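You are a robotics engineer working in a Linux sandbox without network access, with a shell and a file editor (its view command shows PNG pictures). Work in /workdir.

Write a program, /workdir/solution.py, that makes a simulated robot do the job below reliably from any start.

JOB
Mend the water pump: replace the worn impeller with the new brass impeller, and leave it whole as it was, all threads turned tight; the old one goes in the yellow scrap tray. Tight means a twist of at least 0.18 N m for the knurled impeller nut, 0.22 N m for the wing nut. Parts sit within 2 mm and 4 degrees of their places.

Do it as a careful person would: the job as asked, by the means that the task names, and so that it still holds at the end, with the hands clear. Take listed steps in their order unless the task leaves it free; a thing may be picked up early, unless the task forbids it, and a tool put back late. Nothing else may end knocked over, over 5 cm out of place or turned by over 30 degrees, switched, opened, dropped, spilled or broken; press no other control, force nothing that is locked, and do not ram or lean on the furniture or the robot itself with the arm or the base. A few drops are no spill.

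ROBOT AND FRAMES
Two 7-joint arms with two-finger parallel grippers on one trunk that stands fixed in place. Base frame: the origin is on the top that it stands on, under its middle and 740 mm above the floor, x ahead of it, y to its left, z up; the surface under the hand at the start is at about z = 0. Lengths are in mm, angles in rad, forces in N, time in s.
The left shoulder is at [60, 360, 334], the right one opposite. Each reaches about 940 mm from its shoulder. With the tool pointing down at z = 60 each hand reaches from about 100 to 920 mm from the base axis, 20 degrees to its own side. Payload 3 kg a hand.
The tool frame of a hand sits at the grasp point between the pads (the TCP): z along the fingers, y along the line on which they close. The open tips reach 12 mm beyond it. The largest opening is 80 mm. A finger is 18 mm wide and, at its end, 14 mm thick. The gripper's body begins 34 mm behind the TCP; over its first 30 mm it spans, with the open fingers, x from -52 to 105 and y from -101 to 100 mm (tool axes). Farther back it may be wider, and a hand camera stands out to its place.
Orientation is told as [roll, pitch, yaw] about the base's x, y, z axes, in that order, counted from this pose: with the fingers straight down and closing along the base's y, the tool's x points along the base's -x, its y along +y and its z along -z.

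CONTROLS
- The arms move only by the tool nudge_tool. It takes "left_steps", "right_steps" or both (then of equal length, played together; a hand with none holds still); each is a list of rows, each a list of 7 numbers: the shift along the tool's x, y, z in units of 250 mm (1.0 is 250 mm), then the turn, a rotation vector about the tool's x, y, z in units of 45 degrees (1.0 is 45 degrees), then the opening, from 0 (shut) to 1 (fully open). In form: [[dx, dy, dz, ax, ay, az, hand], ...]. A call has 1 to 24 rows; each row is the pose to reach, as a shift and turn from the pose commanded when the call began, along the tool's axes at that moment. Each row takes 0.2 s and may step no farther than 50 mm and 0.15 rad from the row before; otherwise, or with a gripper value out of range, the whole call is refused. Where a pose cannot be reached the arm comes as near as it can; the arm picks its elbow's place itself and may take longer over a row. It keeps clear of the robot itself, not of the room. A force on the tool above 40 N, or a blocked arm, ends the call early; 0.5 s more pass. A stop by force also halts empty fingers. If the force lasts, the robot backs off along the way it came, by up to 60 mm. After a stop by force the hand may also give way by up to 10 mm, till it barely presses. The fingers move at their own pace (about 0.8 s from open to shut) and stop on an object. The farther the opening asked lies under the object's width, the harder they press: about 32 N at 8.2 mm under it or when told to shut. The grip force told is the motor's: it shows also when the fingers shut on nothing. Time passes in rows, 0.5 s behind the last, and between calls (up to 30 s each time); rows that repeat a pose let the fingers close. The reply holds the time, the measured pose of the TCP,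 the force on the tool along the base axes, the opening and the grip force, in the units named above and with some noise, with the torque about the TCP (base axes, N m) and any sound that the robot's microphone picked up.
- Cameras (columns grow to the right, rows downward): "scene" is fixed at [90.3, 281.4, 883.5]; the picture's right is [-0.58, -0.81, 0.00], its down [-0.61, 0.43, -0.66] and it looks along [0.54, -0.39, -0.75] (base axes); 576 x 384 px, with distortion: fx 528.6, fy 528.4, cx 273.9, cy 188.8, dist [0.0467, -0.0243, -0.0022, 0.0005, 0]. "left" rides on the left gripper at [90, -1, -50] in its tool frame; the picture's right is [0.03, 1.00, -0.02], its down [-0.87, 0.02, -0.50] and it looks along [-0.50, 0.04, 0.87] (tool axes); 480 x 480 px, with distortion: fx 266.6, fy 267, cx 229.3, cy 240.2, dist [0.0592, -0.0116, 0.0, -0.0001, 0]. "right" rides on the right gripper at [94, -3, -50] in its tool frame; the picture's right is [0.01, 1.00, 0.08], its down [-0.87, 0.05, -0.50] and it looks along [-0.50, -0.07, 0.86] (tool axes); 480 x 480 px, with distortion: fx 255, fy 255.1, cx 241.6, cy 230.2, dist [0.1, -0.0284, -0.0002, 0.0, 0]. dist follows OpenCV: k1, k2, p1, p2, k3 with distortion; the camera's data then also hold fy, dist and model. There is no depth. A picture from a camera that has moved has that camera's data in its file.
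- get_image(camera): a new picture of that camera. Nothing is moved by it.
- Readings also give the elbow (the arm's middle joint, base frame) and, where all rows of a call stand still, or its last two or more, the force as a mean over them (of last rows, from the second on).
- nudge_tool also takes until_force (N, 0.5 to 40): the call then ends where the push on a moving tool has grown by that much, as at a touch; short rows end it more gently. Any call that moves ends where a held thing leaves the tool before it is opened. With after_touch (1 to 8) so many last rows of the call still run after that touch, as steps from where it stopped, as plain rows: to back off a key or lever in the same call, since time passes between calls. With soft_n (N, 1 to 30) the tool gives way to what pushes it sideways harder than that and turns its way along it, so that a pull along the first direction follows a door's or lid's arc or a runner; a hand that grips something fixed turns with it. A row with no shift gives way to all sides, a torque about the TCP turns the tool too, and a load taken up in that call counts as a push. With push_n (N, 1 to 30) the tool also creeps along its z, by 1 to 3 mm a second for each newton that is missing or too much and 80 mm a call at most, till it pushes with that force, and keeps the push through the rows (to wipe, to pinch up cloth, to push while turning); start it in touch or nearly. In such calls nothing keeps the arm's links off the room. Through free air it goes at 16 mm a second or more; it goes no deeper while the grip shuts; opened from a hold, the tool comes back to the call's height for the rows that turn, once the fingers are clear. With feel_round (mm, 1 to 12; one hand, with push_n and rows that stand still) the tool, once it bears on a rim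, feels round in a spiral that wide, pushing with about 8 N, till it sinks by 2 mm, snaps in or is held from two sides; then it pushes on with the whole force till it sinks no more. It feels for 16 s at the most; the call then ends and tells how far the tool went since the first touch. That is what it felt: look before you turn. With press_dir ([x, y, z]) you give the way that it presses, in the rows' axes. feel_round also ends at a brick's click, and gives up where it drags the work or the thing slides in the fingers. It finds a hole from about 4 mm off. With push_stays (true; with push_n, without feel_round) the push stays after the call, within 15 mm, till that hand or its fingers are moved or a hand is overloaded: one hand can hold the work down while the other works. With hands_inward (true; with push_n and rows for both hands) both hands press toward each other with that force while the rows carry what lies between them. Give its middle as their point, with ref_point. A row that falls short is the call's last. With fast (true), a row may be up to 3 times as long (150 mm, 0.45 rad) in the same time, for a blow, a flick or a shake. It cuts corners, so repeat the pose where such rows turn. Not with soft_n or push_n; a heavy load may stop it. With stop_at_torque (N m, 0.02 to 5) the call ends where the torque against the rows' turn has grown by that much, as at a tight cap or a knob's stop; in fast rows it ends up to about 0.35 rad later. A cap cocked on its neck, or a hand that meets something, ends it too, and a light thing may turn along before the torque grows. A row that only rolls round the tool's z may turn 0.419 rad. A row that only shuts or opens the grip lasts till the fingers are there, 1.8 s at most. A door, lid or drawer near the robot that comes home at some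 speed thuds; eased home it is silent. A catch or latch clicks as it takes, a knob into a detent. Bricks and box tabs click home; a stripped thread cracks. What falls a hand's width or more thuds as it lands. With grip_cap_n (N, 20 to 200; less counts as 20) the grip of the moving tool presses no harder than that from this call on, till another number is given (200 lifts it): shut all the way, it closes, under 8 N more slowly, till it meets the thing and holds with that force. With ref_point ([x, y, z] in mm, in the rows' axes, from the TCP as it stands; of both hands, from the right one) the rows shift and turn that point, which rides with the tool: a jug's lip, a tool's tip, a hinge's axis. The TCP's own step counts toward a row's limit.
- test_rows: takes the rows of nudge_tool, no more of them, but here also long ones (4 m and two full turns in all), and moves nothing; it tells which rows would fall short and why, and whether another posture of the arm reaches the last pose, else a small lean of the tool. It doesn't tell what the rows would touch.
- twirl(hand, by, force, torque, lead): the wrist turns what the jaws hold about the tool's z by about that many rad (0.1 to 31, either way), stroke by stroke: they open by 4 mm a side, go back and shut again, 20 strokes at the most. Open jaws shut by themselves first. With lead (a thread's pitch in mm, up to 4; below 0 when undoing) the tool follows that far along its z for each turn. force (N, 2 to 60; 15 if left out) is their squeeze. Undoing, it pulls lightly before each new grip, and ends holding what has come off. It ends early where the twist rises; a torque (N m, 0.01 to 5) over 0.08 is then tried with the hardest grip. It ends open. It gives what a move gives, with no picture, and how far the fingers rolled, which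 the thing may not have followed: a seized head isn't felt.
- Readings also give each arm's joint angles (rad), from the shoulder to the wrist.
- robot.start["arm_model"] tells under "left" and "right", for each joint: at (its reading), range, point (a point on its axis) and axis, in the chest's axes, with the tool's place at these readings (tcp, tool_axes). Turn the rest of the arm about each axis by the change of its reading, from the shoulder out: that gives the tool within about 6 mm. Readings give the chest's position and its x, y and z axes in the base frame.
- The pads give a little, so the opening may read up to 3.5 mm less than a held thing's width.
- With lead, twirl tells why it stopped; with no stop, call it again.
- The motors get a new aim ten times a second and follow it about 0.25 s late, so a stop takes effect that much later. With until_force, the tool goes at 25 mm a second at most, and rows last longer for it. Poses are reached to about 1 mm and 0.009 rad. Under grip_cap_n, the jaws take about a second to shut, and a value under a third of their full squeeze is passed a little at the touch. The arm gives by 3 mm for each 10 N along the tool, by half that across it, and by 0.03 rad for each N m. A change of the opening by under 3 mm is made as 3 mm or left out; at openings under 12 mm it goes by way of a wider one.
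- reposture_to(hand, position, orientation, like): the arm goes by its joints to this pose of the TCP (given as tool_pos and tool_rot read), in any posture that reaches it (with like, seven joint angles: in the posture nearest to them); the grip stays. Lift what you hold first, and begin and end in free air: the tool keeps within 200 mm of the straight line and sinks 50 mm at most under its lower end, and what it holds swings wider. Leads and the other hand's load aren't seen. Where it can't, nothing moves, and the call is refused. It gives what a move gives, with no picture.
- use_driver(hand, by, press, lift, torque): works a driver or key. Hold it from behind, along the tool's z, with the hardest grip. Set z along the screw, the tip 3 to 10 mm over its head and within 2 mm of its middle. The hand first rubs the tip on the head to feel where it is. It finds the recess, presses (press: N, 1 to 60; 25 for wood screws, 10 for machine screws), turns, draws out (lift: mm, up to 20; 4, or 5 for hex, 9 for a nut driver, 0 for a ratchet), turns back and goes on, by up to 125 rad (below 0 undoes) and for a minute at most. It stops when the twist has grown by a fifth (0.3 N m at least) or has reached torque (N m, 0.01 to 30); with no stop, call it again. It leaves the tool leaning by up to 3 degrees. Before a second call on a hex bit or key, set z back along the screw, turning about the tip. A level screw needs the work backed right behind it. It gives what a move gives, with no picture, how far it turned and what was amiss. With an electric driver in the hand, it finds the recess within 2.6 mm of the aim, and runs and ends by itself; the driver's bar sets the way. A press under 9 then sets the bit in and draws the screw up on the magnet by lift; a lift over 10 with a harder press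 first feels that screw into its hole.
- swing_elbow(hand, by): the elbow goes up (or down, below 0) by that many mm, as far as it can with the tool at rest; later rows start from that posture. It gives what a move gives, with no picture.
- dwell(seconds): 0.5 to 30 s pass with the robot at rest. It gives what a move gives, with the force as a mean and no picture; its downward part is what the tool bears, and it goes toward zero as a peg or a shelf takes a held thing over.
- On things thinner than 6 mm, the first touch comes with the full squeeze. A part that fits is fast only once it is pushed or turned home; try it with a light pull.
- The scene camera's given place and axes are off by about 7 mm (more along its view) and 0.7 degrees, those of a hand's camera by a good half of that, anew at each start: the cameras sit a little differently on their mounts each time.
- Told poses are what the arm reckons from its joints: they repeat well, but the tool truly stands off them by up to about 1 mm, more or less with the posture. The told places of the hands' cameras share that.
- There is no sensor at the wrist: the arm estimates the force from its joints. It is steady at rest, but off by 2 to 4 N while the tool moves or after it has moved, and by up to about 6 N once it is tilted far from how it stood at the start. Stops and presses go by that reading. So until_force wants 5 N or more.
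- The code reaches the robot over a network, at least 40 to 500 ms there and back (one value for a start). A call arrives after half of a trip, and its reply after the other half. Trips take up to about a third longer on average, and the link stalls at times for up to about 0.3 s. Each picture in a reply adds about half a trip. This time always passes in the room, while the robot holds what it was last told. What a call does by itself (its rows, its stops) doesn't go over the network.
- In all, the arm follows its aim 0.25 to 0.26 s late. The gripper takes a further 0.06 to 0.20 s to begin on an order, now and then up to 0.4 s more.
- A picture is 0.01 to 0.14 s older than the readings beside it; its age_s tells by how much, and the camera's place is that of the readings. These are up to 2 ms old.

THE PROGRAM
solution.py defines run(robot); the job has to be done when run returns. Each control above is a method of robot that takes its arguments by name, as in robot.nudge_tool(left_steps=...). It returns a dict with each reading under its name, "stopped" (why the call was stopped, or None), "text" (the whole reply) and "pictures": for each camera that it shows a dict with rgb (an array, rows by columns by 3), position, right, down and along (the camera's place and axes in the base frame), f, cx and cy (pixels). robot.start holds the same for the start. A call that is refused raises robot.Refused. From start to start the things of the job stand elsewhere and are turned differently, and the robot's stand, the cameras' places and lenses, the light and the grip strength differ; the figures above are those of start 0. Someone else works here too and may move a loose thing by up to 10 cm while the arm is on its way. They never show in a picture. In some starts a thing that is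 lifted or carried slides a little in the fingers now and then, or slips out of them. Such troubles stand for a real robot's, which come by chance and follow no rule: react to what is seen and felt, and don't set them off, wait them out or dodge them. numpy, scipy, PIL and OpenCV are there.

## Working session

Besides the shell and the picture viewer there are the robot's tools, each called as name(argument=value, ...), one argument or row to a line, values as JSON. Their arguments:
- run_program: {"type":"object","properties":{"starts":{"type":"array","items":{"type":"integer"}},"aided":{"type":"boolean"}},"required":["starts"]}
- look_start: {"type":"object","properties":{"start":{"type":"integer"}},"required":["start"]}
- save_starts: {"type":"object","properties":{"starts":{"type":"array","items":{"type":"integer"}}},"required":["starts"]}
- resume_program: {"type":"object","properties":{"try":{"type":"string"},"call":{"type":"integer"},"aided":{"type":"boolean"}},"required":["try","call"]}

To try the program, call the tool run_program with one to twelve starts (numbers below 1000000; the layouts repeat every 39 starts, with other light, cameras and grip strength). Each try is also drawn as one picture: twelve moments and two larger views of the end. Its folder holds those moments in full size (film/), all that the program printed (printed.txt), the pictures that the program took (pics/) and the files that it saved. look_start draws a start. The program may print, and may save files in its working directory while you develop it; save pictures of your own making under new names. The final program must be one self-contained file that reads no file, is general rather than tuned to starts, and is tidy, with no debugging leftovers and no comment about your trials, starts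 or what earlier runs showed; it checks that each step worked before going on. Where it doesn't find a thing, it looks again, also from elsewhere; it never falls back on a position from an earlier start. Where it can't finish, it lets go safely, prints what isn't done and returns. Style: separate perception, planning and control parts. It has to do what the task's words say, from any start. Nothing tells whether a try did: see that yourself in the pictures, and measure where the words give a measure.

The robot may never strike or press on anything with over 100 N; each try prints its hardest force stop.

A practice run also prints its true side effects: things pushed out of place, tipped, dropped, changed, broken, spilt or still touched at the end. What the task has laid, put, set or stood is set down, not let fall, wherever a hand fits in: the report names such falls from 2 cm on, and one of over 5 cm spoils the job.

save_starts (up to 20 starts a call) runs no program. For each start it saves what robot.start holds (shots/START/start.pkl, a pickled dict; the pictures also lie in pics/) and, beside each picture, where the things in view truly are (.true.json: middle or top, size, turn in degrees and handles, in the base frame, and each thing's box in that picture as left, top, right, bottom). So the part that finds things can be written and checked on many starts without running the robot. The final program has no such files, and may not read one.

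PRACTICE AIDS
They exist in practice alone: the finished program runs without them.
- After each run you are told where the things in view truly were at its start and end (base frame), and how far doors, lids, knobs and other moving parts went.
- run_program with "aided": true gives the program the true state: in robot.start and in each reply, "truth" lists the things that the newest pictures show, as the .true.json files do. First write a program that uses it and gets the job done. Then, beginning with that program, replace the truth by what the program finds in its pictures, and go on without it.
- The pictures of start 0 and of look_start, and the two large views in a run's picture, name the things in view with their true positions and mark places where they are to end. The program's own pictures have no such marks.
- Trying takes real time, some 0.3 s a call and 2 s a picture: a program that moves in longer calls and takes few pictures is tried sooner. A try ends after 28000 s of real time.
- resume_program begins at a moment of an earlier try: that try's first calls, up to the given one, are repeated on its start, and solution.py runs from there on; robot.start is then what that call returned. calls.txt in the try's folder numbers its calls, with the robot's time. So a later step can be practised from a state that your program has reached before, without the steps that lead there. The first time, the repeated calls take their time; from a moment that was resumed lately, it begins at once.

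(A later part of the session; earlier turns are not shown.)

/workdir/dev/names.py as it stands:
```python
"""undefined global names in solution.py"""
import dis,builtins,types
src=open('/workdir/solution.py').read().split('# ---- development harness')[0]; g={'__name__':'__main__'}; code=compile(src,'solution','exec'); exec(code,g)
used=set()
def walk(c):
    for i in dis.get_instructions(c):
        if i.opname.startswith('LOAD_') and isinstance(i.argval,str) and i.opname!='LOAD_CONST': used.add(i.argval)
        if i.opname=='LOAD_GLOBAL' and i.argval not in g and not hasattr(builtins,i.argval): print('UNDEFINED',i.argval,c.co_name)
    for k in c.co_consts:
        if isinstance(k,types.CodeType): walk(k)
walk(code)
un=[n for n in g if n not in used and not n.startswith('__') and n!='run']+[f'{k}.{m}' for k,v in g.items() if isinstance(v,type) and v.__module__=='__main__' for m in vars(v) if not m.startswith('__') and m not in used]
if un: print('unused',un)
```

```bash
cd /workdir; cat src/k_job.py src/h_hand.py src/i_seek.py
```

```text
# --------------------------------------------------------------------------------------
# Control: the job
# --------------------------------------------------------------------------------------

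def pursue(step, recover, tries):
    """Repeat a step till it gives a result; after a setback, get clear first."""
    trouble = None
    for _ in range(tries):
        try:
            if trouble:
                recover()
            trouble = None
            result = step()
            if result:
                return result
        except Setback as setback:
            trouble = setback
            print(f"Trying again, as {setback}.")
    raise GiveUp(trouble or "it did not come right")


class Repair:
    """The steps of the job. Each looks first, and gives True only if it sees nothing left to do."""

    def __init__(self, arm, plan):
        self.arm, self.plan = arm, plan
        self.hand = Hand(arm, plan)
        self.seeker = Seeker(self.hand)

    def driver(self, nut):
        return (WingNutDriver if nut.kind is WING_NUT else KnurledNutDriver)(self.arm, nut, self.plan.level)

    def transfer(self, part, goal_for, put, arrived):
        """True if a part is seen at its goal; else take it and put it there."""
        hand = self.hand
        hand.target = None
        if not hand.held:
            self.seeker.find(part, goal_for)
            if arrived(part) and not part.fallen:
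                return True
            if part.on_pump and part.kind.thread:
                self.driver(part).unscrew()
                self.seeker.find(part, goal_for)
            grasp = self.plan.grasp(part, goal_for(part))
            if grasp is None:
                hand.bring_out(part)
                return False
            hand.take(part, grasp)
        put(goal_for(part))
        return False

    def park(self, part):
        if part.on_pump and not self.hand.held:
            self.seeker.see_spot(self.plan.parking(part).position)
        return self.transfer(part, self.plan.parking, self.hand.set_down, self.plan.parked)

    def scrap(self, part):
        def put_in_tray(_):
            self.seeker.see_tray()
            self.hand.set_down(self.plan.scrapping(part))

        return self.transfer(part, self.plan.scrapping, put_in_tray, self.plan.scrapped)

    def fit(self, part):
        return self.transfer(part, self.plan.seating, self.hand.put_on, self.plan.pump.bears)

    def screw_on(self, nut):
        if not self.fit(nut):
            return False
        driver = self.driver(nut)
        if nut.rise < 1.2 and nut.twist >= driver.TIGHT:
            print(f"The {nut.name} is tight at {nut.twist:.2f} N m.")
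            return True
        nut.twist = driver.screw_down()
        return False

    def steps(self):
        """The job in its order: what each step is called, its method, and its part."""
        *wing_nuts, cover, nut, worn, spare = self.plan.parts
        return [*[("take off", self.park, part) for part in (*wing_nuts, cover, nut)],
                ("scrap", self.scrap, worn),
                ("fit", self.fit, spare),
                ("screw on", self.screw_on, nut),
                ("fit", self.fit, cover),
                *[("screw on", self.screw_on, part) for part in wing_nuts],
                ("check on", self.scrap, worn)]

    def run(self):
        steps = self.steps()
        try:
            while steps:
                _, method, part = steps[0]
                pursue(partial(method, part), self.hand.recover, tries=20)
                steps.pop(0)
            print("The pump is mended.")
        except Exception as reason:     # whatever went wrong, the hand must still let go safely
            left = ", ".join(f"{verb} the {part.name}" for verb, _, part in steps)
            print(f"Giving up, as {reason}. Not done: {left}.")
        try:
            pursue(self.hand.withdraw, self.hand.recover, tries=3)
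        except GiveUp as reason:
            print(f"The hand may not be clear, as {reason}.")


def run(robot):
    survey = Survey(robot)
    try:
        plan = pursue(survey.map_out, survey.recover, tries=len(Survey.SHIFTS))
    except GiveUp as reason:
        print(f"Giving up, as {reason}. Not done: the whole job.")
    else:
        Repair(survey.arm, plan).run()
# --------------------------------------------------------------------------------------
# Control: taking, carrying and putting down
# --------------------------------------------------------------------------------------

class Hand:
    """Moves among the things on the bench, and knows what it holds and how."""

    def __init__(self, arm, plan):
        self.arm, self.plan = arm, plan
        self.held = self.hold = self.target = None

    def reach_to(self, pose, hang=TIP_LENGTH):
        """Bring the hand to a pose, passing over everything unless it is nearly there."""
        arm, plan, self.target = self.arm, self.plan, pose
        pose = arm.reach.leaned(pose)
        if apart(arm.aim, pose) < 20 and abs(arm.aim[5] - pose[5]) < 0.15:
            arm.insist(arm.reach.raised(pose, arm.aim[2]), pose, stride=20, until_force=BUMP)
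        else:
            free_down_to = plan.bench.z + 75 + hang if apart(pose, plan.pump.position) > 170 else np.inf
            arm.travel(pose, plan.passing_level(arm.aim, pose, self.held, hang), free_down_to)

    def seize(self, part, narrowest, widest):
        """Shut the fingers on a part and lift it a little."""
        arm, grasp = self.arm, self.arm.aim
        arm.grip(SHUT)
        if not narrowest < arm.width < widest:
            part.lost = not part.on_pump
            raise Setback(f"the fingers missed the {part.name}")
        self.held, self.hold = part, Hold.of(part, arm.pose)
        if not arm.go(changed(grasp, rise=8), stride=1.6, until_force=BUMP):
            arm.go(grasp)
            self.held = self.hold = None
            raise Setback(f"the {part.name} does not come away")

    def take(self, part, grasp):
        """Take a standing part, and draw it off its stud or shaft."""
        arm = self.arm
        arm.opening = opening_for(part)
        self.reach_to(changed(grasp, rise=(part.kind.height - part.kind.tips) * part.scale + 8))
        arm.settle(grasp)
        self.seize(part, 0.8 * part.width, 1.2 * part.width)
        self.hold.position[1] = 0   # the pads have centred it
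        if part.on_pump:
            arm.insist(changed(grasp, rise=20 if part.kind.thread else 48), stride=5, until_force=BUMP)

    def bring_out(self, part):
        """Take a part that has toppled or lies awkwardly, and put it down in the open."""
        arm = self.arm
        grasp, arm.opening = self.plan.rough_grasp(part)
        self.reach_to(changed(grasp, rise=30))
        part.lost = True
        arm.lower(grasp)
        self.seize(part, THINNEST, WIDEST)
        self.put_aside()

    def put_aside(self):
        pose = self.plan.righting(self.held, self.hold)
        self.reach_to(changed(pose, rise=15), self.held.kind.height)
        self.arm.lower(pose)
        self.release()

    def check_hold(self):
        """See how the part sits in the fingers now."""
        pose = self.arm.pose
        score, seen = locate_in_hand(self.arm.look(), self.hold.part_at(self.held, pose))
        if score > SEEN:
            self.hold = Hold.of(seen, pose)

    def height_over(self, goal):
        self.check_hold()
        return self.hold.part_at(self.held, self.arm.pose).position[2] - goal.position[2]

    def carry(self, goal, clear):
        """Bring the held part to a height over its goal; return the hand's pose at the goal."""
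        part = self.held
        cost, pose = self.plan.placing(part, self.hold, goal)
        if cost >= IMPOSSIBLE:
            self.put_aside()
            raise Setback(f"the {part.name} needs another grip")
        self.reach_to(changed(pose, rise=clear + 14), self.hold.position[2])
        self.check_hold()
        yaw = goal.nearest_yaw(self.hold.part_at(part, pose).yaw)
        pose = self.hold.hand_for(goal.position, yawed(yaw), pose[5])
        self.arm.settle(changed(pose, rise=clear))
        return pose

    def set_down(self, goal):
        """Stand the held part on the bench or in the tray."""
        pose = self.carry(goal, 5)
        if self.arm.lower(pose) > 4 and self.height_over(goal) > 4:
            raise Setback(f"something lies under the {self.held.name}")
        self.release()

    def put_on(self, goal):
        """Put the held part over its studs or shaft."""
        arm, part, kind = self.arm, self.held, self.held.kind
        depth = (kind.entry - kind.seat - kind.thread) * part.scale
        slack = min(0.45 * depth, 3.5)
        pose = self.carry(goal, depth + 3)
        if arm.lower(pose) > slack:
            arm.feel_in()
            if self.height_over(goal) > slack:
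                raise Setback(f"the {part.name} does not go on")
        self.release()

    def part_with(self, fallen):
        """Note where the held part has left the fingers."""
        part, there = self.held, self.hold.part_at(self.held, self.arm.pose)
        part.position, part.axes, part.fallen = there.position, yawed(there.yaw), fallen
        part.lost |= fallen
        self.held = self.hold = None

    def release(self):
        self.part_with(fallen=False)
        self.arm.grip(self.arm.width + 12)
        self.arm.go(changed(self.arm.aim, rise=25), stride=7)

    def recover(self):
        """Find out whether the hand still holds its part, and get it clear."""
        arm = self.arm
        if self.held:
            arm.grip(SHUT)
        if self.held and arm.width < THINNEST:
            self.part_with(fallen=True)
        elif self.target is not None:
            self.plan.shunned.append(self.target)
        self.target = None
        if not self.held:
            arm.grip(max(arm.opening, arm.width + 12))
        arm.go(arm.reach.raised(arm.aim, self.plan.level), stride=15)
        if self.held and self.held.lost:
            self.put_aside()

    def withdraw(self):
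        """Put down whatever the hand still holds, and lift it clear."""
        if self.held:
            with suppress(Setback, GiveUp):
                self.put_aside()
        if self.held:
            self.arm.lower(changed(self.arm.aim, z=self.plan.bench.z + TIP_LENGTH))
            self.release()
        self.arm.insist(self.arm.reach.raised(self.arm.aim, self.plan.level + 60), stride=15)
        return True


# --------------------------------------------------------------------------------------
# Control: looking for the parts
# --------------------------------------------------------------------------------------

class Seeker:
    """Moves the hand's camera about to see where a part is now."""

    def __init__(self, hand):
        self.hand, self.arm, self.plan = hand, hand.arm, hand.plan

    def look(self, target, height, roll, slant):
        arm = self.arm
        pose = arm.reach.viewpoint(target, height, roll, slant)
        with suppress(Refusal):
            arm.travel(pose, self.plan.passing_level(arm.aim, pose, None, 0))
        return arm.look()

    def look_round(self, part, place):
        """Pictures of a place from three sides, as close as suits the part."""
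        views, self.arm.opening = [], WIDEST
        for roll in (2.1, 0, -2.1):
            with suppress(Refusal):
                self.hand.reach_to(self.plan.lookout(part, place, roll))
            views.append(self.arm.look())
        return views

    def look_over(self, place):
        """Pictures of a place and its surroundings, from well above the pump."""
        self.arm.opening = WIDEST
        height = self.plan.level + CAMERA_BEHIND + 30 - place[2]
        return [self.look(place, height, roll, 0.35) for roll in np.linspace(-2.2, 2.2, 4)]

    @staticmethod
    def believe(part, score, seen, enough=SEEN):
        """Take a sighting for the part's pose if its score is good enough."""
        if score > enough:
            part.position, part.axes, part.lost = seen.position, seen.axes, False
        return score > enough

    def see_tray(self):
        plan = self.plan
        views = [self.look(plan.tray.position, plan.level + 110, roll, 0.12) for roll in (-0.9, 0.9)]
        plan.tray = find_tray(views, plan.bench) or plan.tray

    def see_spot(self, spot):
        """Look at a place before it is used, in case the brass impeller now stands there."""
        plan, spare = self.plan, self.plan.parts[-1]
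        seen = find_spare(self.look_round(spare, spot), plan.pump, plan.bench, plan.tray)
        if seen:
            spare.position, spare.axes = seen.position, seen.axes

    def see_on_pump(self, part):
        """Look at the part's seat from two sides; True if it is there."""
        roll = math.copysign(1.3, self.arm.reach.roll(self.arm.aim))
        height = self.plan.level + CAMERA_BEHIND - part.seat[2]
        slant = math.atan2(CAMERA_AHEAD, height)
        views = [self.look(part.seat, height, roll * side, slant) for side in (1, -1)]
        return self.believe(part, *locate_on_seat(views, part))

    def see_on_bench(self, part, goal):
        """Look closely from where the hand would take the part; True if it stands there."""
        arm, plan = self.arm, self.plan
        beside = np.linalg.norm(arm.aim[:3] - part.position) < 80
        pose = arm.aim if beside else plan.grasp(part, goal)
        if pose is None:
            return self.believe(part, *self.inspect(part, part.middle), FOUND)
        arm.opening = opening_for(part)
        self.hand.reach_to(changed(pose, z=part.position[2] + part.kind.height + part.kind.radius / 2 + 42))
        arm.grip(WIDEST)
        ground = plan.bench.under(part.position)
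        return self.believe(part, *locate_standing([arm.look()], part, ground, plan.tray))

    def inspect(self, part, middle):
        """Look at a place from three sides; return the part's score and pose there."""
        plan, views = self.plan, self.look_round(part, middle)
        ground = middle - UP * part.height / 2
        if ground[2] > plan.bench.z + 60:
            standing = locate_on_seat(views, part)
        else:
            for view in views:
                view.hide(plan.pump.body())
            standing = locate_standing(views, part, plan.bench.under(ground), plan.tray)
        lying = locate_lying(views, part, ground, (-4, 0, 4))
        score, seen = standing if standing[0] > lying[0] - 0.06 else lying
        views_differ = np.ptp([view.position for view in views], axis=0).max() > 70
        return score * (views_differ and plan.has_room(part, seen)), seen

    def scan(self, part, centre, views):
        """The likeliest poses of a part round a place, by the pictures of it."""
        plan = self.plan
        bench, top = plan.hiding_places(part, centre)
        guesses = guess_lying(views, part, top, (-6, 0, 6) if part.kind.thread else range(-18, 19, 6))
        for view in views:
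            view.hide(plan.pump.body())
        guesses += guess_lying(views, part, bench, (0,))
        return [guess for score, guess in best_first(guesses)[:5]
                if score > GLIMPSED and plan.has_room(part, guess)]

    def glimpses(self, part):
        """Yield likely poses of a part, looking ever farther from where it last was."""
        start = self.plan.bench.under(part.position)
        centres = self.plan.search_centres(start)
        if (apart(centres, start) > 100).all():
            yield from self.scan(part, start, self.look_round(part, start))
        for centre in centres:
            yield from self.scan(part, centre, self.look_over(centre))

    def hunt(self, part):
        """Search the bench and the top of the pump, with a close look at each glimpse of the part."""
        sightings, inspected = [], []
        for guess in self.glimpses(part):
            if all(apart(guess.middle, place) > 15 for place in inspected):
                inspected.append(guess.middle)
                sightings.append(self.inspect(part, guess.middle))
                if self.believe(part, *sightings[-1], FOUND):
                    return
        for score, seen in best_first(sightings):
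            if self.plan.in_the_open(part, seen) and self.believe(part, score, seen):
                return
        raise GiveUp(f"the {part.name} was not found")

    def find(self, part, goal_for):
        """Look where a part should be, and search for it if it is not there."""
        if not part.lost:
            seen = self.see_on_pump(part) if part.on_pump else self.see_on_bench(part, goal_for(part))
            part.lost = not seen
        if part.lost:
            self.hunt(part)
```

```bash
cd /workdir; cat src/f_control.py; head -c 1500 runs/055_start240/calls.txt
```

```text
# --------------------------------------------------------------------------------------
# Control: one arm
# --------------------------------------------------------------------------------------

BUMP, BRUSH, TOUCH = 14.0, 10.0, 7.0    # forces, in N, at which a move stops
SHUT, THINNEST = 0.0, 3.0               # openings


def stations(start, end, stride, swing):
    """Poses from start to end, in steps that a row may take."""
    span = end - start
    shift, lean, roll = np.linalg.norm(span[:3]), np.linalg.norm(span[3:5]), abs(span[5])
    count = max(shift / stride, (lean + roll) / min(swing, 0.14))
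    if lean < 1e-9:
        count = min(count, max(shift / min(stride, 0.8), roll / swing))
    count = max(1, math.ceil(count))
    return [start + span * (k + 1) / count for k in range(count)]


class Arm:
    """Moves one hand by absolute poses, and keeps its last readings."""

    def __init__(self, robot, side):
        self.robot, self.side, self.reply = robot, side, robot.start
        self.reach = Reach(robot.start, side)
        self.mount = np.zeros(6)    # the error of the camera's told place and axes
        self.aim, self.opening = self.pose, self.width  # as last commanded
        self.elbow_astray = False
        self.first_bearing = self.reach.bearing(self.aim)

    def reading(self, name):
        return np.array(self.reply[f"{self.side}_{name}"], float)

    @property
    def pose(self):
        position = self.reading("tool_pos")
        axes = Rotation.from_euler("xyz", self.reading("tool_rot")).as_matrix() @ FINGERS_DOWN
        return hand_pose(position, axes, self.reach.middle_yaw(position))

    @property
    def width(self):
        return float(self.reading("width"))

    @property
    def twist(self):
        return self.reading("moment")[2]

    def command(self, control, **arguments):
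        """Call one of the robot's controls; False if it was stopped."""
        try:
            self.reply = control(**arguments)
        except self.robot.Refused as refusal:
            raise Refusal(f"the arm refused a move ({refusal})") from None
        sideways = heading(self.reach.bearing(self.pose) + PI / 2)
        self.elbow_astray |= abs((self.reading("elbow") - self.reach.shoulder) @ sideways) > 70
        emptied = "left the tool" in str(self.reply["stopped"]) or self.reading("finger_force") < 5
        if emptied and self.opening == SHUT:
            self.aim = self.pose
            raise Setback("the part slipped out of the fingers")
        return not self.reply["stopped"]

    def play(self, poses, **options):
        """Run through the poses; False if the arm was stopped or fell short on the way."""
        for first in range(0, len(poses), 24):
            batch, axes = poses[first:first + 24], hand_axes(self.aim)
            rows = [np.r_[(pose[:3] - self.aim[:3]) @ axes / 250,
                          Rotation.from_matrix(axes.T @ hand_axes(pose)).as_rotvec() / (PI / 4),
                          np.clip(self.opening / WIDEST, 0, 1)].tolist() for pose in batch]
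            ran = self.command(self.robot.nudge_tool, **{f"{self.side}_steps": rows}, **options)
            exact = ran and "push_n" not in options and "out of reach" not in self.reply["text"]
            self.aim = batch[-1] if exact else self.pose
            if not ran or np.linalg.norm((self.aim - batch[-1])[:3]) > 4:
                return False
        return True

    def go(self, *poses, stride=45.0, swing=0.4, **options):
        """Go straight from pose to pose; False if the hand did not get there."""
        path = [self.aim]
        for pose in poses:
            path += stations(path[-1], pose, stride, swing)
        return self.play(path[1:], **options)

    def insist(self, *poses, **options):
        """Like go, but not getting there is a setback."""
        if self.go(*poses, **options):
            return
        raise Setback("the arm met something") if self.reply["stopped"] else Refusal("the arm fell short")

    def grip(self, opening):
        self.opening = opening
        self.play([self.aim])

    def reposture(self, pose, joints):
        orientation = Rotation.from_matrix(hand_axes(pose) @ FINGERS_DOWN).as_euler("xyz")
        ran = self.command(self.robot.reposture_to, hand=self.side, position=pose[:3].tolist(),
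                           orientation=orientation.tolist(), like=joints.tolist())
        self.aim, self.elbow_astray = pose if ran else self.pose, not ran
        return ran

    def swing_to(self, pose, halvings=2):
        """Move by the joints, so that the elbow stays up and away from the walls; go back if stopped."""
        start, joints = self.aim, self.reading("joint angles")
        try:
            ran = self.reposture(pose, self.reach.posture(pose))
        except Refusal:
            if not halvings:
                raise
            self.swing_to(self.reach.leaned((start + pose) / 2), halvings - 1)
            return self.swing_to(pose, halvings - 1)
        if not ran:
            self.reposture(start, joints)
            raise Setback("the arm met something")

    def cross(self, end):
        """Go to a pose through free air; a held part is turned first and then carried straight."""
        start = self.aim
        if self.opening != SHUT and (self.elbow_astray or np.linalg.norm(end[:3] - start[:3]) > 25):
            return self.swing_to(end)
        roll = self.reach.roll(end) - self.reach.roll(start)
        if self.elbow_astray or abs(roll) > 0.2:
            self.swing_to(changed(start, yaw=start[5] + roll))
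        self.insist(end)

    def travel(self, pose, level, free_down_to=np.inf):
        """Up to a safe level, across, and down again while feeling for obstacles."""
        start, end = self.reach.raised(self.aim, level), self.reach.raised(pose, level)
        if start[2] > self.aim[2] + 2 or self.opening > self.width + 3:
            self.insist(start, stride=25)
        for stage in (*self.reach.detour(start, end), end):
            self.cross(stage)
        if max(pose[2], free_down_to) < level - 30:
            self.insist(self.reach.leaned(changed(pose, z=max(pose[2], free_down_to))), stride=20)
        if pose[2] < self.aim[2]:
            self.insist(pose, stride=20, until_force=BUMP)

    def settle(self, pose):
        """Come down to a pose in stages, each making up for the error of the one before."""
        for height in (8, 4, 0):
            self.insist(changed(pose, rise=height), stride=5, until_force=BRUSH)
            if height:
                self.aim = self.aim + 0.7 * (self.pose - self.aim)

    def lower(self, pose):
        """Go down gently to a touch or a little past the pose; return the height left over it."""
        self.go(changed(pose, rise=-4), stride=1.5, until_force=TOUCH)
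        return self.pose[2] - pose[2]

    def feel_in(self):
        """Feel round for the hole and push the held part down into it."""
        down = (-UP @ hand_axes(self.aim)).tolist()
        self.play([self.aim] * 3, push_n=8, feel_round=4, press_dir=down)

    def unload_twist(self, opening):
        """Open the fingers and return the clockwise twist that they were giving."""
        loaded = self.twist
        self.grip(opening)
        return loaded - self.twist

    def look(self):
        view = View(self.robot.get_image(camera=self.side)["pictures"][self.side])
        view.correct(self.mount)
        view.hide_fingers(self.pose, self.width)
        return view

    def fold_away(self, work):
        """Draw the hand up and in, and turn it aside if the work is that near."""
        for bearing in self.first_bearing + np.sign(self.reach.shoulder[1]) * np.arange(0, 1.5, 0.1):
            position = self.reach.shoulder + 260 * heading(bearing) + 245 * UP
            if apart(position, work) > 350:
                break
        self.swing_to(upright_pose(position, bearing))


1 2.4 s reposture_to
2 4.5 s reposture_to
3 5.5 s nudge_tool
4 5.6 s get_image
5 9.2 s reposture_to
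6 9.3 s get_image
7 11.8 s reposture_to
8 11.9 s get_image
9 14.4 s reposture_to
10 14.5 s get_image
11 16.5 s reposture_to
12 16.6 s get_image
13 19.3 s reposture_to
14 19.4 s get_image
15 21.5 s reposture_to
16 21.6 s get_image
17 24.4 s reposture_to
18 24.5 s get_image
19 27.4 s reposture_to
20 27.5 s get_image
21 30.4 s reposture_to
22 30.5 s get_image
23 33.3 s reposture_to
24 33.4 s get_image
25 48.3 s reposture_to
26 50.5 s nudge_tool
27 50.6 s get_image
28 52.8 s nudge_tool
29 56.4 s reposture_to
30 58.8 s nudge_tool
31 58.9 s get_image
32 61.1 s nudge_tool
33 64.7 s reposture_to
34 66.9 s nudge_tool
35 67.0 s get_image
36 71.6 s nudge_tool
37 73.5 s reposture_to
38 73.6 s get_image
39 78.0 s reposture_to
40 78.8 s nudge_tool
41 78.9 s get_image
42 83.1 s reposture_to
43 84.5 s nudge_tool
44 86.6 s nudge_tool
45 87.6 s nudge_tool
46 88.4 s nudge_tool
47 89.2 s nudge_tool
48 92.1 s nudge_tool
49 95.7 s nudge_tool
50 98.1 s nudge_tool
51 101.6 s nudge_tool
52 104.1 s nudge_tool
53 107.6 s nudge_tool
54 110.0 s nudge_tool
55 113.6 s nudge_tool
56 116.1 s nudge_tool
57 119.7 s nudge_tool
58 122.1 s nudge_tool
59 123.4 s nudge_tool
60 124.4 s nudge_tool
61 129.6 s reposture_to
62 131.5 s nudge_tool
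63 132.5 s nudge_tool
64 133.3 s nudge_tool
65 134.1 s nudge_tool
66 136.5 s nudge_tool
67 140.1 s nudge_tool
68 142.5 s nudge_tool
69 143.8 s nudge_tool
70 144.8 s nudge_tool
71 
```

```bash
cd /workdir; cat src/e_planning.py
```

```text
# --------------------------------------------------------------------------------------
# Planning
# --------------------------------------------------------------------------------------

IMPOSSIBLE = 1000.0
TIP_LENGTH, FINGER_WIDTH, WIDEST = 12.0, 18.0, 80.0
CAMERA_AHEAD, CAMERA_BEHIND = 90.0, 50.0
HAND_RADIUS, HEADROOM = 125.0, 40.0
TRUNK = (0, 0)

# The underside of the hand as balls, in the tool's frame: body, plug, camera and wrist.
BALL = 10.0
HAND_BALLS = np.array([(x, y, z) for x in (-12, 12) for y in np.linspace(-91, 91, 11) for z in (-44, -85)]
                      + [(-42, y, z) for y in (-18, 0, 18) for z in (-55, -95)]
                      + [(x, y, -48) for x in (35, 57, 79, 100) for y in (-13, 13)]
                      + [42 * heading(k * PI / 5) + z * UP for k in range(10) for z in (-120, -170)])
FINGER_BALLS = ((7, 2), (10, -18), (22, -20))   # outward from the pad, and along the tool

# How far the hand can tip about its closing line, low over the bench; above 0 the camera sinks.
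PITCHES = np.linspace(-0.85, 0.4, 11)


def pitched_pose(tips, yaw, pitch):
    """Hand pose that is straight over a point and has its finger tips as high as that."""
    height = TIP_LENGTH * math.cos(pitch) + FINGER_WIDTH / 2 * abs(math.sin(pitch))
    return np.array([*tips + height * UP, *pitch * heading(yaw - PI / 2)[:2], yaw])


def opening_for(part):
    return part.width + 15


def working_level(pump):
    """Height that clears the pump; it is greater near the trunk, where the arm dips as it swerves."""
    return pump.at(0, 0, PUMP_TOP)[2] + HEADROOM + 28 * (apart(pump.position, TRUNK) < 350)


def unrest(tilt):
    """How badly a tilt suits for letting a part go: nearly upright is best, flat on its side next."""
    return np.where(tilt < 0.78, tilt, 0.9 + np.abs(tilt - 1.5))


def cheapest(options, complaint):
    """The best of options that each begin with their cost."""
    cost, *choice = min(options, key=lambda option: option[0])
    if cost >= IMPOSSIBLE:
        raise Setback(complaint)
    return choice


class Reach:
    """What one arm can reach. A pose's roll is its yaw, counted from the middle of the wrist's range."""
    SHORTEST, LONGEST = 215.0, 713.0    # from the shoulder to the wrist
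    EASIEST, FARTHEST = 600.0, 880.0    # from the shoulder to a thing on the bench, as seen from above
    UPPER_ARM, FOREARM, FOREARM_CRANK = 326.6, 392.8, 0.212
    WRIST_BEHIND, WRIST_ASIDE = 207.0, 88.0
    ROLL, LEAN = 2.35, 0.9

    def __init__(self, start, side):
        chest, axes = np.array(start["chest position"]), np.array(start["chest axes"])
        model = start["arm_model"][side]
        self.rest, self.hinges = np.array(model["at"]), model["axis"] @ axes
        self.pivots = chest + model["point"] @ axes
        self.tool = chest + model["tcp"] @ axes, (model["tool_axes"] @ axes).T
        self.shoulder = self.pivots[1]
        self.wall_side = np.array([0, np.sign(self.shoulder[1]), 0])    # the elbow must not go there
        self.handedness = np.sign(self.hinges[0, 2])
        self.roll_middle = -self.handedness * np.mean(model["range"][6])

    def tool_at(self, joints):
        position, axes = self.tool
        turns = turn(self.hinges * (joints - self.rest)[:, None])
        for pivot, rotation in zip(self.pivots[::-1], turns[::-1]):
            position, axes = pivot + rotation @ (position - pivot), rotation @ axes
        return position, axes

    def posture(self, pose):
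        """Joint angles for a pose that have the elbow straight up, between shoulder and wrist."""
        def miss(joints):
            position, axes = self.tool_at(joints)
            return np.r_[(position - pose[:3]) / 200, (axes - hand_axes(pose)).ravel(), joints[2]]

        swing, roll = self.handedness * np.array([self.bearing(pose), self.bearing(pose) - pose[5]])
        return least_squares(miss, [swing, 0.3, 0, 1.8, 0, 1.0, roll], max_nfev=30).x

    def effort(self, places):
        """How far the places lie from the arm's easiest reach."""
        return np.abs(apart(places, self.shoulder) - self.EASIEST)

    def bearing(self, position):
        return yaw_of(position[:3] - self.shoulder)

    def middle_yaw(self, position):
        return self.bearing(position) + self.roll_middle

    def roll(self, pose):
        return pose[5] - self.middle_yaw(pose)

    def wrist(self, pose):
        """The wrist's place, counted from the shoulder."""
        back = -hand_axes(pose)[:, 2]
        flange = pose[:3] + self.WRIST_BEHIND * back - self.shoulder
        across = flange - (flange @ back) * back
        return flange - self.WRIST_ASIDE * across / np.linalg.norm(across)

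    def slopes(self, wrist):
        """How steeply the upper arm rises to the elbow, and the forearm falls to the wrist."""
        span = np.linalg.norm(wrist)
        rise = math.asin(wrist[2] / span)
        return (angle_between(span, self.UPPER_ARM, self.FOREARM) + rise,
                angle_between(span, self.FOREARM, self.UPPER_ARM) - rise + self.FOREARM_CRANK)

    def overreach(self, pose):
        """1 if the wrist is too far from the shoulder, -1 if it is too near, else 0."""
        x, y, z = wrist = self.wrist(pose)
        jut = self.UPPER_ARM * min(math.cos(self.slopes(wrist)[0]), 0) * heading(yaw_of(wrist))
        if math.hypot(x, y, max(z, 0)) < self.SHORTEST or jut @ self.wall_side > 40:
            return -1
        return int(math.hypot(x, y, z) > self.LONGEST)

    def drags_elbow(self, pose):
        """Whether the hand leans sideways on so straight a wrist that the elbow swings out."""
        wrist = self.wrist(pose)
        outward, sideways, _ = -hand_axes(pose)[:, 2] @ yawed(yaw_of(wrist))
        bend = math.acos(-outward) - self.slopes(wrist)[1]
        return bend < -0.2 or abs(sideways) > 0.12 + 0.8 * max(bend, 0)

    def allows(self, pose):
        return not (abs(self.roll(pose)) > self.ROLL + 0.1 or self.overreach(pose)
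                    or self.overreach(changed(pose, rise=20)) or self.drags_elbow(pose))

    def leaned(self, pose):
        """The pose, with the fingers tipped outward or inward as far as it takes to reach it."""
        pose, outward = np.array(pose, float), heading(self.bearing(pose) - PI / 2)[:2]
        for _ in range(60):
            way = self.overreach(pose)
            if not way or way * pose[3:5] @ outward > self.LEAN:
                break
            pose[3:5] += 0.01 * way * outward
        return pose

    def raised(self, pose, level):
        return self.leaned(changed(pose, z=max(pose[2], level)))

    def yaws(self, position, yaw, period):
        """All yaws that the wrist can take there and that differ from yaw by whole periods."""
        middle = self.middle_yaw(position)
        lowest = middle - self.ROLL
        return np.arange(lowest + (yaw - lowest) % period, middle + self.ROLL, period)

    def detour(self, start, end):
        """Poses on the way at which the hand turns, if it would else pass close by the trunk."""
        way = np.linspace(start, end, 9)
        if apart(way, TRUNK).min() > 165:
            return []
        position = 210 * heading(yaw_of(way[4])) + way[4, 2] * UP
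        return [self.leaned(upright_pose(position, self.middle_yaw(position) + self.roll(pose)))
                for pose in (start, end)]

    def viewpoint(self, target, height, roll, slant, tilt=0.0):
        """Pose that has the camera at a height over the target, which it sees at a slant."""
        yaw = self.middle_yaw(target) + roll
        pose = np.array([0, 0, 0, *tilt * heading(yaw + PI / 2)[:2], yaw])
        camera = target + height * (UP + math.tan(slant) * heading(yaw + PI))
        pose[:3] = camera - hand_axes(pose) @ (CAMERA_AHEAD, 0, -CAMERA_BEHIND)
        return self.leaned(pose)


@dataclass
class Hold:
    """How a part sits in the hand: its foot and axes in the tool's frame."""
    position: np.ndarray
    axes: np.ndarray

    @classmethod
    def of(cls, part, pose):
        axes = hand_axes(pose)
        return cls((part.position - pose[:3]) @ axes, axes.T @ part.axes)

    def hand_for(self, position, axes, yaw_near):
        tool = axes @ self.axes.T
        return hand_pose(position - tool @ self.position, tool, yaw_near)

    def part_at(self, part, pose):
        axes = hand_axes(pose)
        return replace(part, position=pose[:3] + axes @ self.position, axes=axes @ self.axes)


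ANY_YAW = np.arange(24) * PI / 12


@dataclass
class Goal:
    """Where a part's foot is to go, and the yaws that it may have there."""
    position: np.ndarray
    yaws: np.ndarray

    def nearest_yaw(self, yaw):
        return yaw if self.yaws is ANY_YAW else self.yaws[np.abs(wrap(self.yaws - yaw)).argmin()]


class Planner:
    """Chooses places and hand poses that keep clear of all that is known on the bench.

    Obstacles are upright cylinders, called discs: (x, y, radius, height of the top).
    """

    def __init__(self, reach, pump, bench, tray, parts):
        self.reach, self.pump, self.bench, self.tray, self.parts = reach, pump, bench, tray, parts
        self.level = working_level(pump)
        self.shunned = []   # hand poses that have led to trouble

    def robot_discs(self):
        x, y, z = self.reach.shoulder
        return [(*TRUNK, 30, 900), (*TRUNK, 55, 100), (x, y, 90, z + 100), (x, -y, 145, z + 100)]

    def pump_discs(self):
        """Body, shaft and outlet; lugs and studs; base plate."""
        discs = [(0, 0, 58, COVER.seat), (0, 0, 4, SHAFT_TOP), (-18, -75, 15, 143), (-18, -100, 20, 146)]
        for x in (-STUD_OFFSET, STUD_OFFSET):
            discs += [(x, 0, 13, COVER.seat), (x, 0, 4, STUD_TOP)]
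        discs += [(x, y, 24, 14) for x in (-56, -19, 19, 56) for y in (-56, -19, 19, 56)]
        return [(*self.pump.at(x, y, 0)[:2], radius * self.pump.scale, self.pump.at(x, y, top)[2])
                for x, y, radius, top in discs]

    @staticmethod
    def part_discs(part):
        return [(*(part.position + part.axes[:, 0] * x * part.scale)[:2], radius * part.scale,
                 part.position[2] + height * part.scale) for x, radius, height in part.kind.discs]

    def tray_discs(self):
        walls = repeated(4, line((0.49, -0.49, 0), (0.49, 0.49, 0), 14))
        points = placed(walls, self.tray.position, yawed(self.tray.yaw), self.tray.side)[:, 0]
        return [(x, y, 4, z + TRAY_RIM + 3) for x, y, z in points]

    def obstacles(self, but):
        loose = [disc for part in self.parts if part is not but for disc in self.part_discs(part)]
        fixed = self.robot_discs() + self.pump_discs() + self.tray_discs()
        return np.concatenate([fixed + loose, self.bench.leaflet])

    def has_room(self, part, seen):
        """False if a part was seen where something else is."""
        if not part.kind.thread and seen.rise > -4:
            return True
        obstacles = self.obstacles(part)
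        inside = apart(obstacles, seen.middle) < obstacles[:, 2] - 5
        return not (inside & (obstacles[:, 3] > seen.middle[2])).any()

    def in_the_open(self, part, seen):
        obstacles = self.obstacles(part)
        return min(self.bench.room(seen.middle), (apart(obstacles, seen.middle) - obstacles[:, 2]).min()) > 10

    def clearance(self, pose, opening, obstacles):
        """Smallest gap between the hand, coming down to the pose, and the obstacles."""
        fingers = [(0, side * (opening / 2 + y), z) for side in (-1, 1) for y, z in FINGER_BALLS]
        axes, obstacles = hand_axes(pose), obstacles[apart(obstacles, pose) < 300]
        wrist = -180 * axes[:, 2] - Reach.WRIST_ASIDE * heading(self.reach.bearing(pose))
        centres = pose[:3] + np.vstack([np.vstack([HAND_BALLS, fingers]) @ axes.T, wrist])
        beside = apart(centres[:, None], obstacles) - obstacles[:, 2]
        gaps = np.maximum(beside, centres[:, 2:] - obstacles[:, 3]).min(1, initial=np.inf)
        return min(gaps[:-1].min() - BALL, gaps[-1] - 65)

    def strain(self, pose, opening, obstacles):
        """Cost of a pose, from the wrist's roll, the lean and the nearness of any obstacles."""
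        if not self.reach.allows(pose):
            return np.inf
        gap = np.inf if obstacles is None else self.clearance(pose, opening, obstacles)
        nearness = 0.2 * max(0, 25 - gap) ** 2 + IMPOSSIBLE * (gap < 0)
        failures = sum(apart(pose, bad) < 25 and abs(pose[5] - bad[5]) < 0.3 for bad in self.shunned)
        return self.reach.roll(pose) ** 2 + 60 * np.linalg.norm(pose[3:5]) + nearness + 100 * failures ** 2

    def highest_near(self, start, end, discs, distance):
        """Top of the discs near the hand's way, whether it goes straight or round the shoulder."""
        straight = np.linspace(start[:3], end[:3], 15) - self.reach.shoulder
        stretch = apart(straight, (0, 0))
        curved = straight * (np.linspace(stretch[0], stretch[-1], 15) / stretch)[:, None]
        way = self.reach.shoulder + np.vstack([straight, curved])
        near = apart(way[:, None], discs).min(0) < discs[:, 2] + distance
        return discs[near, 3].max(initial=self.bench.z)

    def passing_level(self, start, end, load, hang):
        """Height for going from pose to pose; a load is kept low where nothing tall is near."""
        lean = max(np.linalg.norm(pose[3:5]) for pose in (start, end))
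        top = self.highest_near(start, end, self.obstacles(load), HAND_RADIUS * (1 + lean))
        level = top + HEADROOM if load and top < self.bench.z + 60 else self.level
        return max(level + max(0, hang - 25, 60 * lean - 15),
                   self.highest_near(start, end, self.bench.leaflet, HAND_RADIUS) - 15)

    def placing(self, part, hold, goal):
        """Cost and hand pose for putting a held part at its goal."""
        obstacles = self.obstacles(part) if apart(goal.position, part.seat) else None
        middle = self.reach.middle_yaw(goal.position)
        poses = [hold.hand_for(goal.position, yawed(yaw), middle) for yaw in goal.yaws]
        costs = [self.strain(pose, opening_for(part), obstacles) for pose in poses]
        return min(costs), poses[int(np.argmin(costs))]

    def grasp(self, part, goal):
        """Hand pose for taking a standing part so that it can be put at its goal, or None."""
        obstacles, options = None if part.on_pump else self.obstacles(part), []
        for yaw in self.reach.yaws(part.position, part.yaw, PI / 12):
            askew = abs(wrap(yaw - part.yaw, PI))
            if part.toppled or part.kind is WING_NUT and askew > 0.55:
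                continue
            for pitch in np.arange(-12, 11) * 0.04:
                pose = pitched_pose(part.position + part.kind.tips * part.scale * UP, yaw, pitch)
                cost = self.strain(pose, opening_for(part), obstacles)
                options.append((cost + {WING_NUT: 40, COVER: 10}.get(part.kind, 0) * askew, pose))
        best_cost, best = IMPOSSIBLE, None
        for cost, pose in sorted(options, key=lambda option: option[0]):
            if cost < best_cost:
                cost += self.placing(part, Hold.of(part, pose), goal)[0]
            if cost < best_cost:
                best_cost, best = cost, pose
        return best

    def rough_grasp(self, part):
        """Hand pose and opening for taking a part however it lies, so as to set it more upright."""
        points, obstacles, options = part.outline()[:, 0], self.obstacles(part), []
        handle = points[part.kind.outline[:, 0, 2] > part.kind.tips - 4]
        obstacles = obstacles[obstacles[:, 3] > part.middle[2] + 10]
        for yaw in self.reach.yaws(part.position, yaw_of(part.axes[:, 2 if part.toppled else 0]), PI / 12):
            closing = heading(yaw + PI / 2)
            ends = np.array([outermost(handle, closing), outermost(handle, -closing)])
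            opening = np.ptp(handle @ closing) + 10
            askew = np.linalg.norm(np.cross(ends[0] - ends[1], closing)) / opening
            tips = np.array([*ends.mean(0)[:2], max(points[:, 2].min(), ends[:, 2].min() - 10)])
            for pitch in PITCHES:
                to_edge = np.sign(pitch) * np.clip(9 - 13 * abs(pitch), -3, 3.5) * heading(yaw)
                pose = pitched_pose(tips + to_edge, yaw, pitch)
                ups = turn(np.outer(pitch - PITCHES, closing)) @ part.axes[:, 2]
                tilts = np.arccos(np.clip(ups[:, 2], -1, 0.99))
                cost = 60 * askew + 200 * unrest(tilts).min() + self.strain(pose, opening, obstacles)
                options.append((cost, pose, opening))
        return cheapest(options, f"the hand cannot get at the {part.name}")

    def righting(self, part, hold):
        """Hand pose for putting a held part on a free spot, as upright as the hand can."""
        obstacles, options = self.obstacles(part), []
        for spot in self.free_spots(part, 6):
            for yaw in self.reach.yaws(spot, 0, PI / 12):
                strains = [self.strain(pitched_pose(spot, yaw, pitch), 55, obstacles) for pitch in PITCHES]
                no_new_grip = np.mean(np.array(strains) >= IMPOSSIBLE)
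                for pitch in PITCHES:
                    pose = pitched_pose(spot, yaw, pitch)
                    there = hold.part_at(part, pose)
                    pose[2] += spot[2] - min(spot[2], there.position[2], there.outline()[:, 0, 2].min())
                    askew = abs(wrap(there.yaw - self.pump.yaw, PI)) * (part.kind is COVER)
                    cost = 300 * unrest(there.tilt) * (1 + no_new_grip) + 30 * askew
                    options.append((cost + self.strain(pose, 55, obstacles), pose))
        return cheapest(options, f"the hand cannot put the {part.name} down")[0]

    def lookout(self, part, place, roll):
        """The lowest pose, clear of everything, from which the camera sees a part at a place."""
        obstacles = self.obstacles(part)
        for height in np.arange(105 + part.kind.radius, 400, 15):
            pose = self.reach.viewpoint(place, height, roll, math.atan2(CAMERA_AHEAD - 15, height))
            if pose[2] > self.level or self.clearance(pose, WIDEST, obstacles) > 20:
                break
        return pose

    def search_centres(self, start):
        """Places on the bench to search from, nearest to the start first, all clear of the walls."""
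        spots = grid(self.bench.under(start), 700, 20).reshape(-1, 3)
        tall = self.bench.leaflet[self.bench.leaflet[:, 3] > self.bench.z + 150]
        spots = spots[(self.bench.room(spots) > 30) & (self.reach.effort(spots) < 180)]
        spots = spots[(apart(spots[:, None], tall).min(1, initial=np.inf) > 170)
                      & ((spots - self.pump.position) @ heading(self.pump.yaw + PI / 2) > -130)]
        return spots[peaks(-apart(spots, start), spots, 170, 7)]

    def hiding_places(self, part, centre):
        """Places on the bench round a centre, and on top of the pump, where a part may have landed."""
        bench = self.bench.round_about(centre, 230)
        bench = bench[apart(bench, self.reach.shoulder) < Reach.FARTHEST]
        others = np.array([disc for other in self.parts if other is not part and not other.on_pump
                           for disc in self.part_discs(other)] + [(*self.pump.position[:2], 50, 0)])
        closed = any(other.kind is COVER and other.on_pump and other is not part for other in self.parts)
        height, radius = (151, 78) if closed else (131, 42) if part.kind.thread else (148, 60)
        top = grid(self.pump.at(0, 0, height), radius * part.scale, 4).reshape(-1, 3)
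        return (bench[(apart(bench[:, None], others) > others[:, 2]).all(1)],
                top[apart(top, self.pump.position) < radius * part.scale])

    def free_spots(self, part, count):
        """The best places on the bench that have room round them and are within easy reach."""
        spots = grid(self.pump.position, 500, 10).reshape(-1, 3)
        spots = spots[(self.bench.room(spots) > 20) & ~self.tray.holds(spots)]
        things = self.obstacles(part)
        for cover in self.parts:
            if cover.kind is COVER and cover.on_pump and cover is not part:
                parked = replace(cover, position=self.free_spots(cover, 1)[0])
                things = np.vstack([things, self.part_discs(parked)])
        gaps, edges = [], []
        for x, radius, _ in part.kind.discs:
            centres = spots + heading(self.pump.yaw) * x * part.scale
            gaps.append((apart(centres[:, None], things) - things[:, 2]).min(1) - radius * part.scale)
            edges.append(self.bench.room(centres) - radius * part.scale)
        gap, edge = np.min(gaps, 0), np.min(edges, 0)
        hand_room, arm_room = ((apart(spots[:, None], tall) - tall[:, 2]).min(1)
                               for tall in (things[things[:, 3] > self.bench.z + top] for top in (45, 250)))
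        stretch = apart(spots, self.reach.shoulder)
        lacks = [(35 - gap) / 3, (70 - edge) / 8, (125 - hand_room) / 10, (130 - arm_room) / 8,
                 (stretch - 720) / 10, (380 - stretch) / 15]
        cost = sum(np.maximum(lack, 0) ** 2 for lack in lacks) + apart(spots, self.pump.position) / 50
        cost += sum(20 * (apart(spots, bad) < 60) for bad in self.shunned)
        behind_trunk = apart(np.linspace(spots, self.reach.shoulder, 12), TRUNK).min(0) < 115
        cost[(gap < 5) | (edge < 10) | (stretch > 785) | (stretch < 200) | behind_trunk] = np.inf
        if not np.isfinite(cost).any():
            raise GiveUp(f"there is no room on the bench for the {part.name}")
        return spots[peaks(-cost, spots, 50, count)]

    def parking(self, part):
        """Goal on the bench for a part that is to go back on later."""
        square = np.array([part.yaw + wrap(self.pump.yaw - part.yaw, PI)])
        return Goal(self.free_spots(part, 1)[0], square if part.kind is COVER else ANY_YAW)

    def rests(self, part):
        return not part.toppled and part.position[2] < self.bench.z + TRAY_FLOOR + 3

    def parked(self, part):
        return self.rests(part) and not self.tray.holds(part.position)

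    def scrapped(self, part):
        return self.rests(part) and self.tray.holds(part.position)

    def scrapping(self, part):
        """Goal in the tray: its middle, or its far side if the middle is too near the shoulder."""
        play = self.tray.side / 2 - part.kind.radius * part.scale - 12
        outward = np.clip(310 - apart(self.tray.position, self.reach.shoulder), 0, play)
        shift = outward * heading(self.reach.bearing(self.tray.position))
        return Goal(self.tray.position + shift + TRAY_FLOOR * UP, ANY_YAW)

    def seating(self, part):
        """Goal on the pump: the part's seat, or the top of its thread."""
        if part.kind.thread:
            return Goal(part.seat + part.kind.thread * part.scale * UP, ANY_YAW)
        period = 2 * PI if part.kind is COVER else part.kind.period
        return Goal(part.seat, self.pump.yaw + np.arange(0, 2 * PI - 0.01, period))
```

```bash
cd /workdir; awk '$2>860 && $2<1500' runs/055_start240/calls.txt | awk '{printf "%s:%s:%s ", $1,$2,substr($4,1,3)} END{print ""}' | fold -w 4000; ls runs/055_start240/pics | wc -l; ls dev; cat dev/build.sh; cat dev/harness.py | head -150
```

```text
437:862.2:rep 438:863.1:nud 439:863.2:get 440:866.1:rep 441:867.3:nud 442:870.2:nud 443:871.4:nud 444:872.2:nud 445:873.0:nud 446:874.3:nud 447:875.9:nud 448:878.1:nud 449:879.1:nud 450:881.0:rep 451:883.6:nud 452:883.7:get 453:887.6:rep 454:888.6:nud 455:888.8:get 456:892.8:rep 457:894.6:nud 458:896.0:nud 459:896.8:nud 460:900.0:nud 461:900.8:nud 462:902.9:rep 463:906.4:nud 464:906.5:get 465:909.7:rep 466:912.2:rep 467:913.2:nud 468:913.3:get 469:918.6:rep 470:922.4:nud 471:924.8:nud 472:927.7:nud 473:930.5:nud 474:931.6:nud 475:933.0:nud 476:934.0:nud 477:937.2:nud 478:939.3:nud 479:942.9:rep 480:943.7:nud 481:945.7:nud 482:945.8:get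 483:947.8:nud 484:951.4:rep 485:953.4:nud 486:954.2:nud 487:954.3:get 488:956.2:nud 489:959.8:rep 490:961.8:nud 491:961.9:get 492:967.2:nud 493:971.6:rep 494:972.4:nud 495:974.6:nud 496:976.1:nud 497:981.3:nud 498:982.5:nud 499:984.1:nud 500:986.7:nud 501:988.4:rep 502:989.4:nud 503:990.8:nud 504:991.6:nud 505:994.8:nud 506:998.0:rep 507:999.8:nud 508:1002.2:nud 509:1003.0:nud 510:1006.2:nud 511:1009.6:rep 512:1011.0:nud 513:1013.5:nud 514:1014.3:nud 515:1017.5:nud 516:1020.6:rep 517:1023.3:nud 518:1026.0:nud 519:1029.3:nud 520:1031.1:nud 521:1032.6:nud 522:1034.9:nud 523:1038.4:rep 524:1039.2:nud 525:1041.4:nud 526:1042.3:nud 527:1042.4:get 528:1044.5:nud 529:1048.1:rep 530:1050.3:nud 531:1050.5:get 532:1052.6:nud 533:1056.1:rep 534:1058.3:nud 535:1058.4:get 536:1063.4:nud 537:1069.7:rep 538:1071.8:nud 539:1071.9:get 540:1073.8:nud 541:1077.4:rep 542:1079.4:nud 543:1079.5:get 544:1081.4:nud 545:1085.0:rep 546:1087.0:nud 547:1087.1:get 548:1092.2:nud 549:1096.0:rep 550:1096.8:nud 551:1099.0:nud 552:1100.7:nud 553:1105.9:nud 554:1106.9:nud 555:1108.5:nud 556:1111.4:nud 557:1114.5:nud 558:1115.5:nud 559:1116.9:nud 560:1119.1:nud 561:1122.5:rep 562:1123.3:nud 563:1125.5:nud 564:1125.7:get 565:1127.8:nud 566:1131.4:rep 567:1133.7:nud 568:1133.8:get 569:1136.0:nud 570:1139.5:rep 571:1141.7:nud 572:1141.8:get 573:1146.6:nud 574:1153.0:rep 575:1155.0:nud 576:1155.1:get 577:1157.0:nud 578:1160.6:rep 579:1162.6:nud 580:1162.7:get 581:1164.7:nud 582:1168.2:rep 583:1170.2:nud 584:1170.3:get 585:1175.5:nud 586:1179.4:rep 587:1180.2:nud 588:1182.4:nud 589:1184.0:nud 590:1189.2:nud 591:1190.5:nud 592:1192.1:nud 593:1194.9:nud 594:1198.0:nud 595:1199.0:nud 596:1200.4:nud 597:1202.6:nud 598:1206.0:rep 599:1206.8:nud 600:1209.0:nud 601:1209.1:get 602:1211.2:nud 603:1214.9:rep 604:1217.1:nud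 605:1217.2:get 606:1219.3:nud 607:1222.9:rep 608:1225.1:nud 609:1225.2:get 610:1230.2:nud 611:1236.6:rep 612:1238.6:nud 613:1238.7:get 614:1240.6:nud 615:1244.2:rep 616:1246.3:nud 617:1246.4:get 618:1248.3:nud 619:1251.8:rep 620:1253.8:nud 621:1254.0:get 622:1259.1:nud 623:1263.0:rep 624:1263.8:nud 625:1266.0:nud 626:1267.6:nud 627:1272.8:nud 628:1274.0:nud 629:1275.6:nud 630:1278.3:nud 631:1281.4:nud 632:1282.4:nud 633:1283.8:nud 634:1286.1:nud 635:1289.4:rep 636:1290.3:nud 637:1292.5:nud 638:1292.6:get 639:1294.7:nud 640:1298.3:rep 641:1300.5:nud 642:1300.7:get 643:1302.8:nud 644:1306.3:rep 645:1308.5:nud 646:1308.6:get 647:1313.5:nud 648:1319.8:rep 649:1321.8:nud 650:1321.9:get 651:1323.8:nud 652:1327.5:rep 653:1329.5:nud 654:1329.6:get 655:1331.5:nud 656:1335.0:rep 657:1337.0:nud 658:1337.2:get 659:1342.2:nud 660:1347.1:rep 661:1347.9:nud 662:1350.2:nud 663:1351.8:nud 664:1357.0:nud 665:1358.2:nud 666:1359.8:nud 667:1362.2:nud 668:1365.1:rep 669:1365.9:nud 670:1369.0:nud 671:1370.0:nud 672:1371.4:nud 673:1374.2:nud 674:1376.8:rep 675:1379.0:nud 676:1379.2:get 677:1381.3:nud 678:1384.9:rep 679:1387.1:nud 680:1387.2:get 681:1389.3:nud 682:1392.9:rep 683:1395.1:nud 684:1395.2:get 685:1400.1:nud 686:1406.4:rep 687:1408.4:nud 688:1408.5:get 689:1410.5:nud 690:1414.1:rep 691:1416.1:nud 692:1416.2:get 693:1418.1:nud 694:1421.7:rep 695:1423.7:nud 696:1423.8:get 697:1428.9:nud 698:1432.8:rep 699:1433.6:nud 700:1435.8:nud 701:1437.4:nud 702:1442.7:nud 703:1443.7:nud 704:1445.3:nud 705:1448.1:nud 706:1451.3:nud 707:1452.3:nud 708:14
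53.8:nud 709:1456.0:nud 710:1459.3:rep 711:1460.2:nud 712:1462.4:nud 713:1462.5:get 714:1464.6:nud 715:1468.2:rep 716:1470.5:nud 717:1470.6:get 718:1472.7:nud 719:1476.2:rep 720:1478.4:nud 721:1478.6:get 722:1483.4:nud 723:1489.8:rep 724:1491.8:nud 725:1492.6:nud 726:1492.7:get 727:1494.7:nud 728:1498.3:rep 
294
a.png
bmap.py
build.sh
coff.py
debug.py
e1.py
ed.py
elb2.py
elbow.py
env.py
final_048.py
final_054.py
inside.py
inside_048.png
inside_050.png
inside_051.png
inside_052.png
inside_054.png
insp2.py
iyaw.py
jt.py
lg.py
lib0.py
mk.py
mont.py
names.py
ok.py
p0.py
prints.py
scenes0.png
scenes1.png
scores.py
slips.py
slips2.py
src_044
src_046
src_048
stale.py
summ.py
t1.py
t2.py
t3.py
t_b.py
t_bench.py
t_blob.py
t_coarse.py
t_ik.py
t_meas.py
t_out.py
t_parts.py
t_pump.py
t_q.py
t_scene.py
t_stray.py
t_table.py
t_tray.py
t_wing.py
tight.py
tight2.py
tight3.py
torq.py
vane.py
vane2.py
wall.py
x1.py
x_drop.py
x_move.py
x_rows.py
x_yaw.py
#!/bin/bash
cd /workdir
if [ "$1" = final ]; then cat src/*.py > solution.py; else cat src/*.py dev/debug.py $1 > solution.py; fi
python3 -m py_compile solution.py && wc -l solution.py
python3 dev/names.pycat: dev/harness.py: No such file or directory
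```

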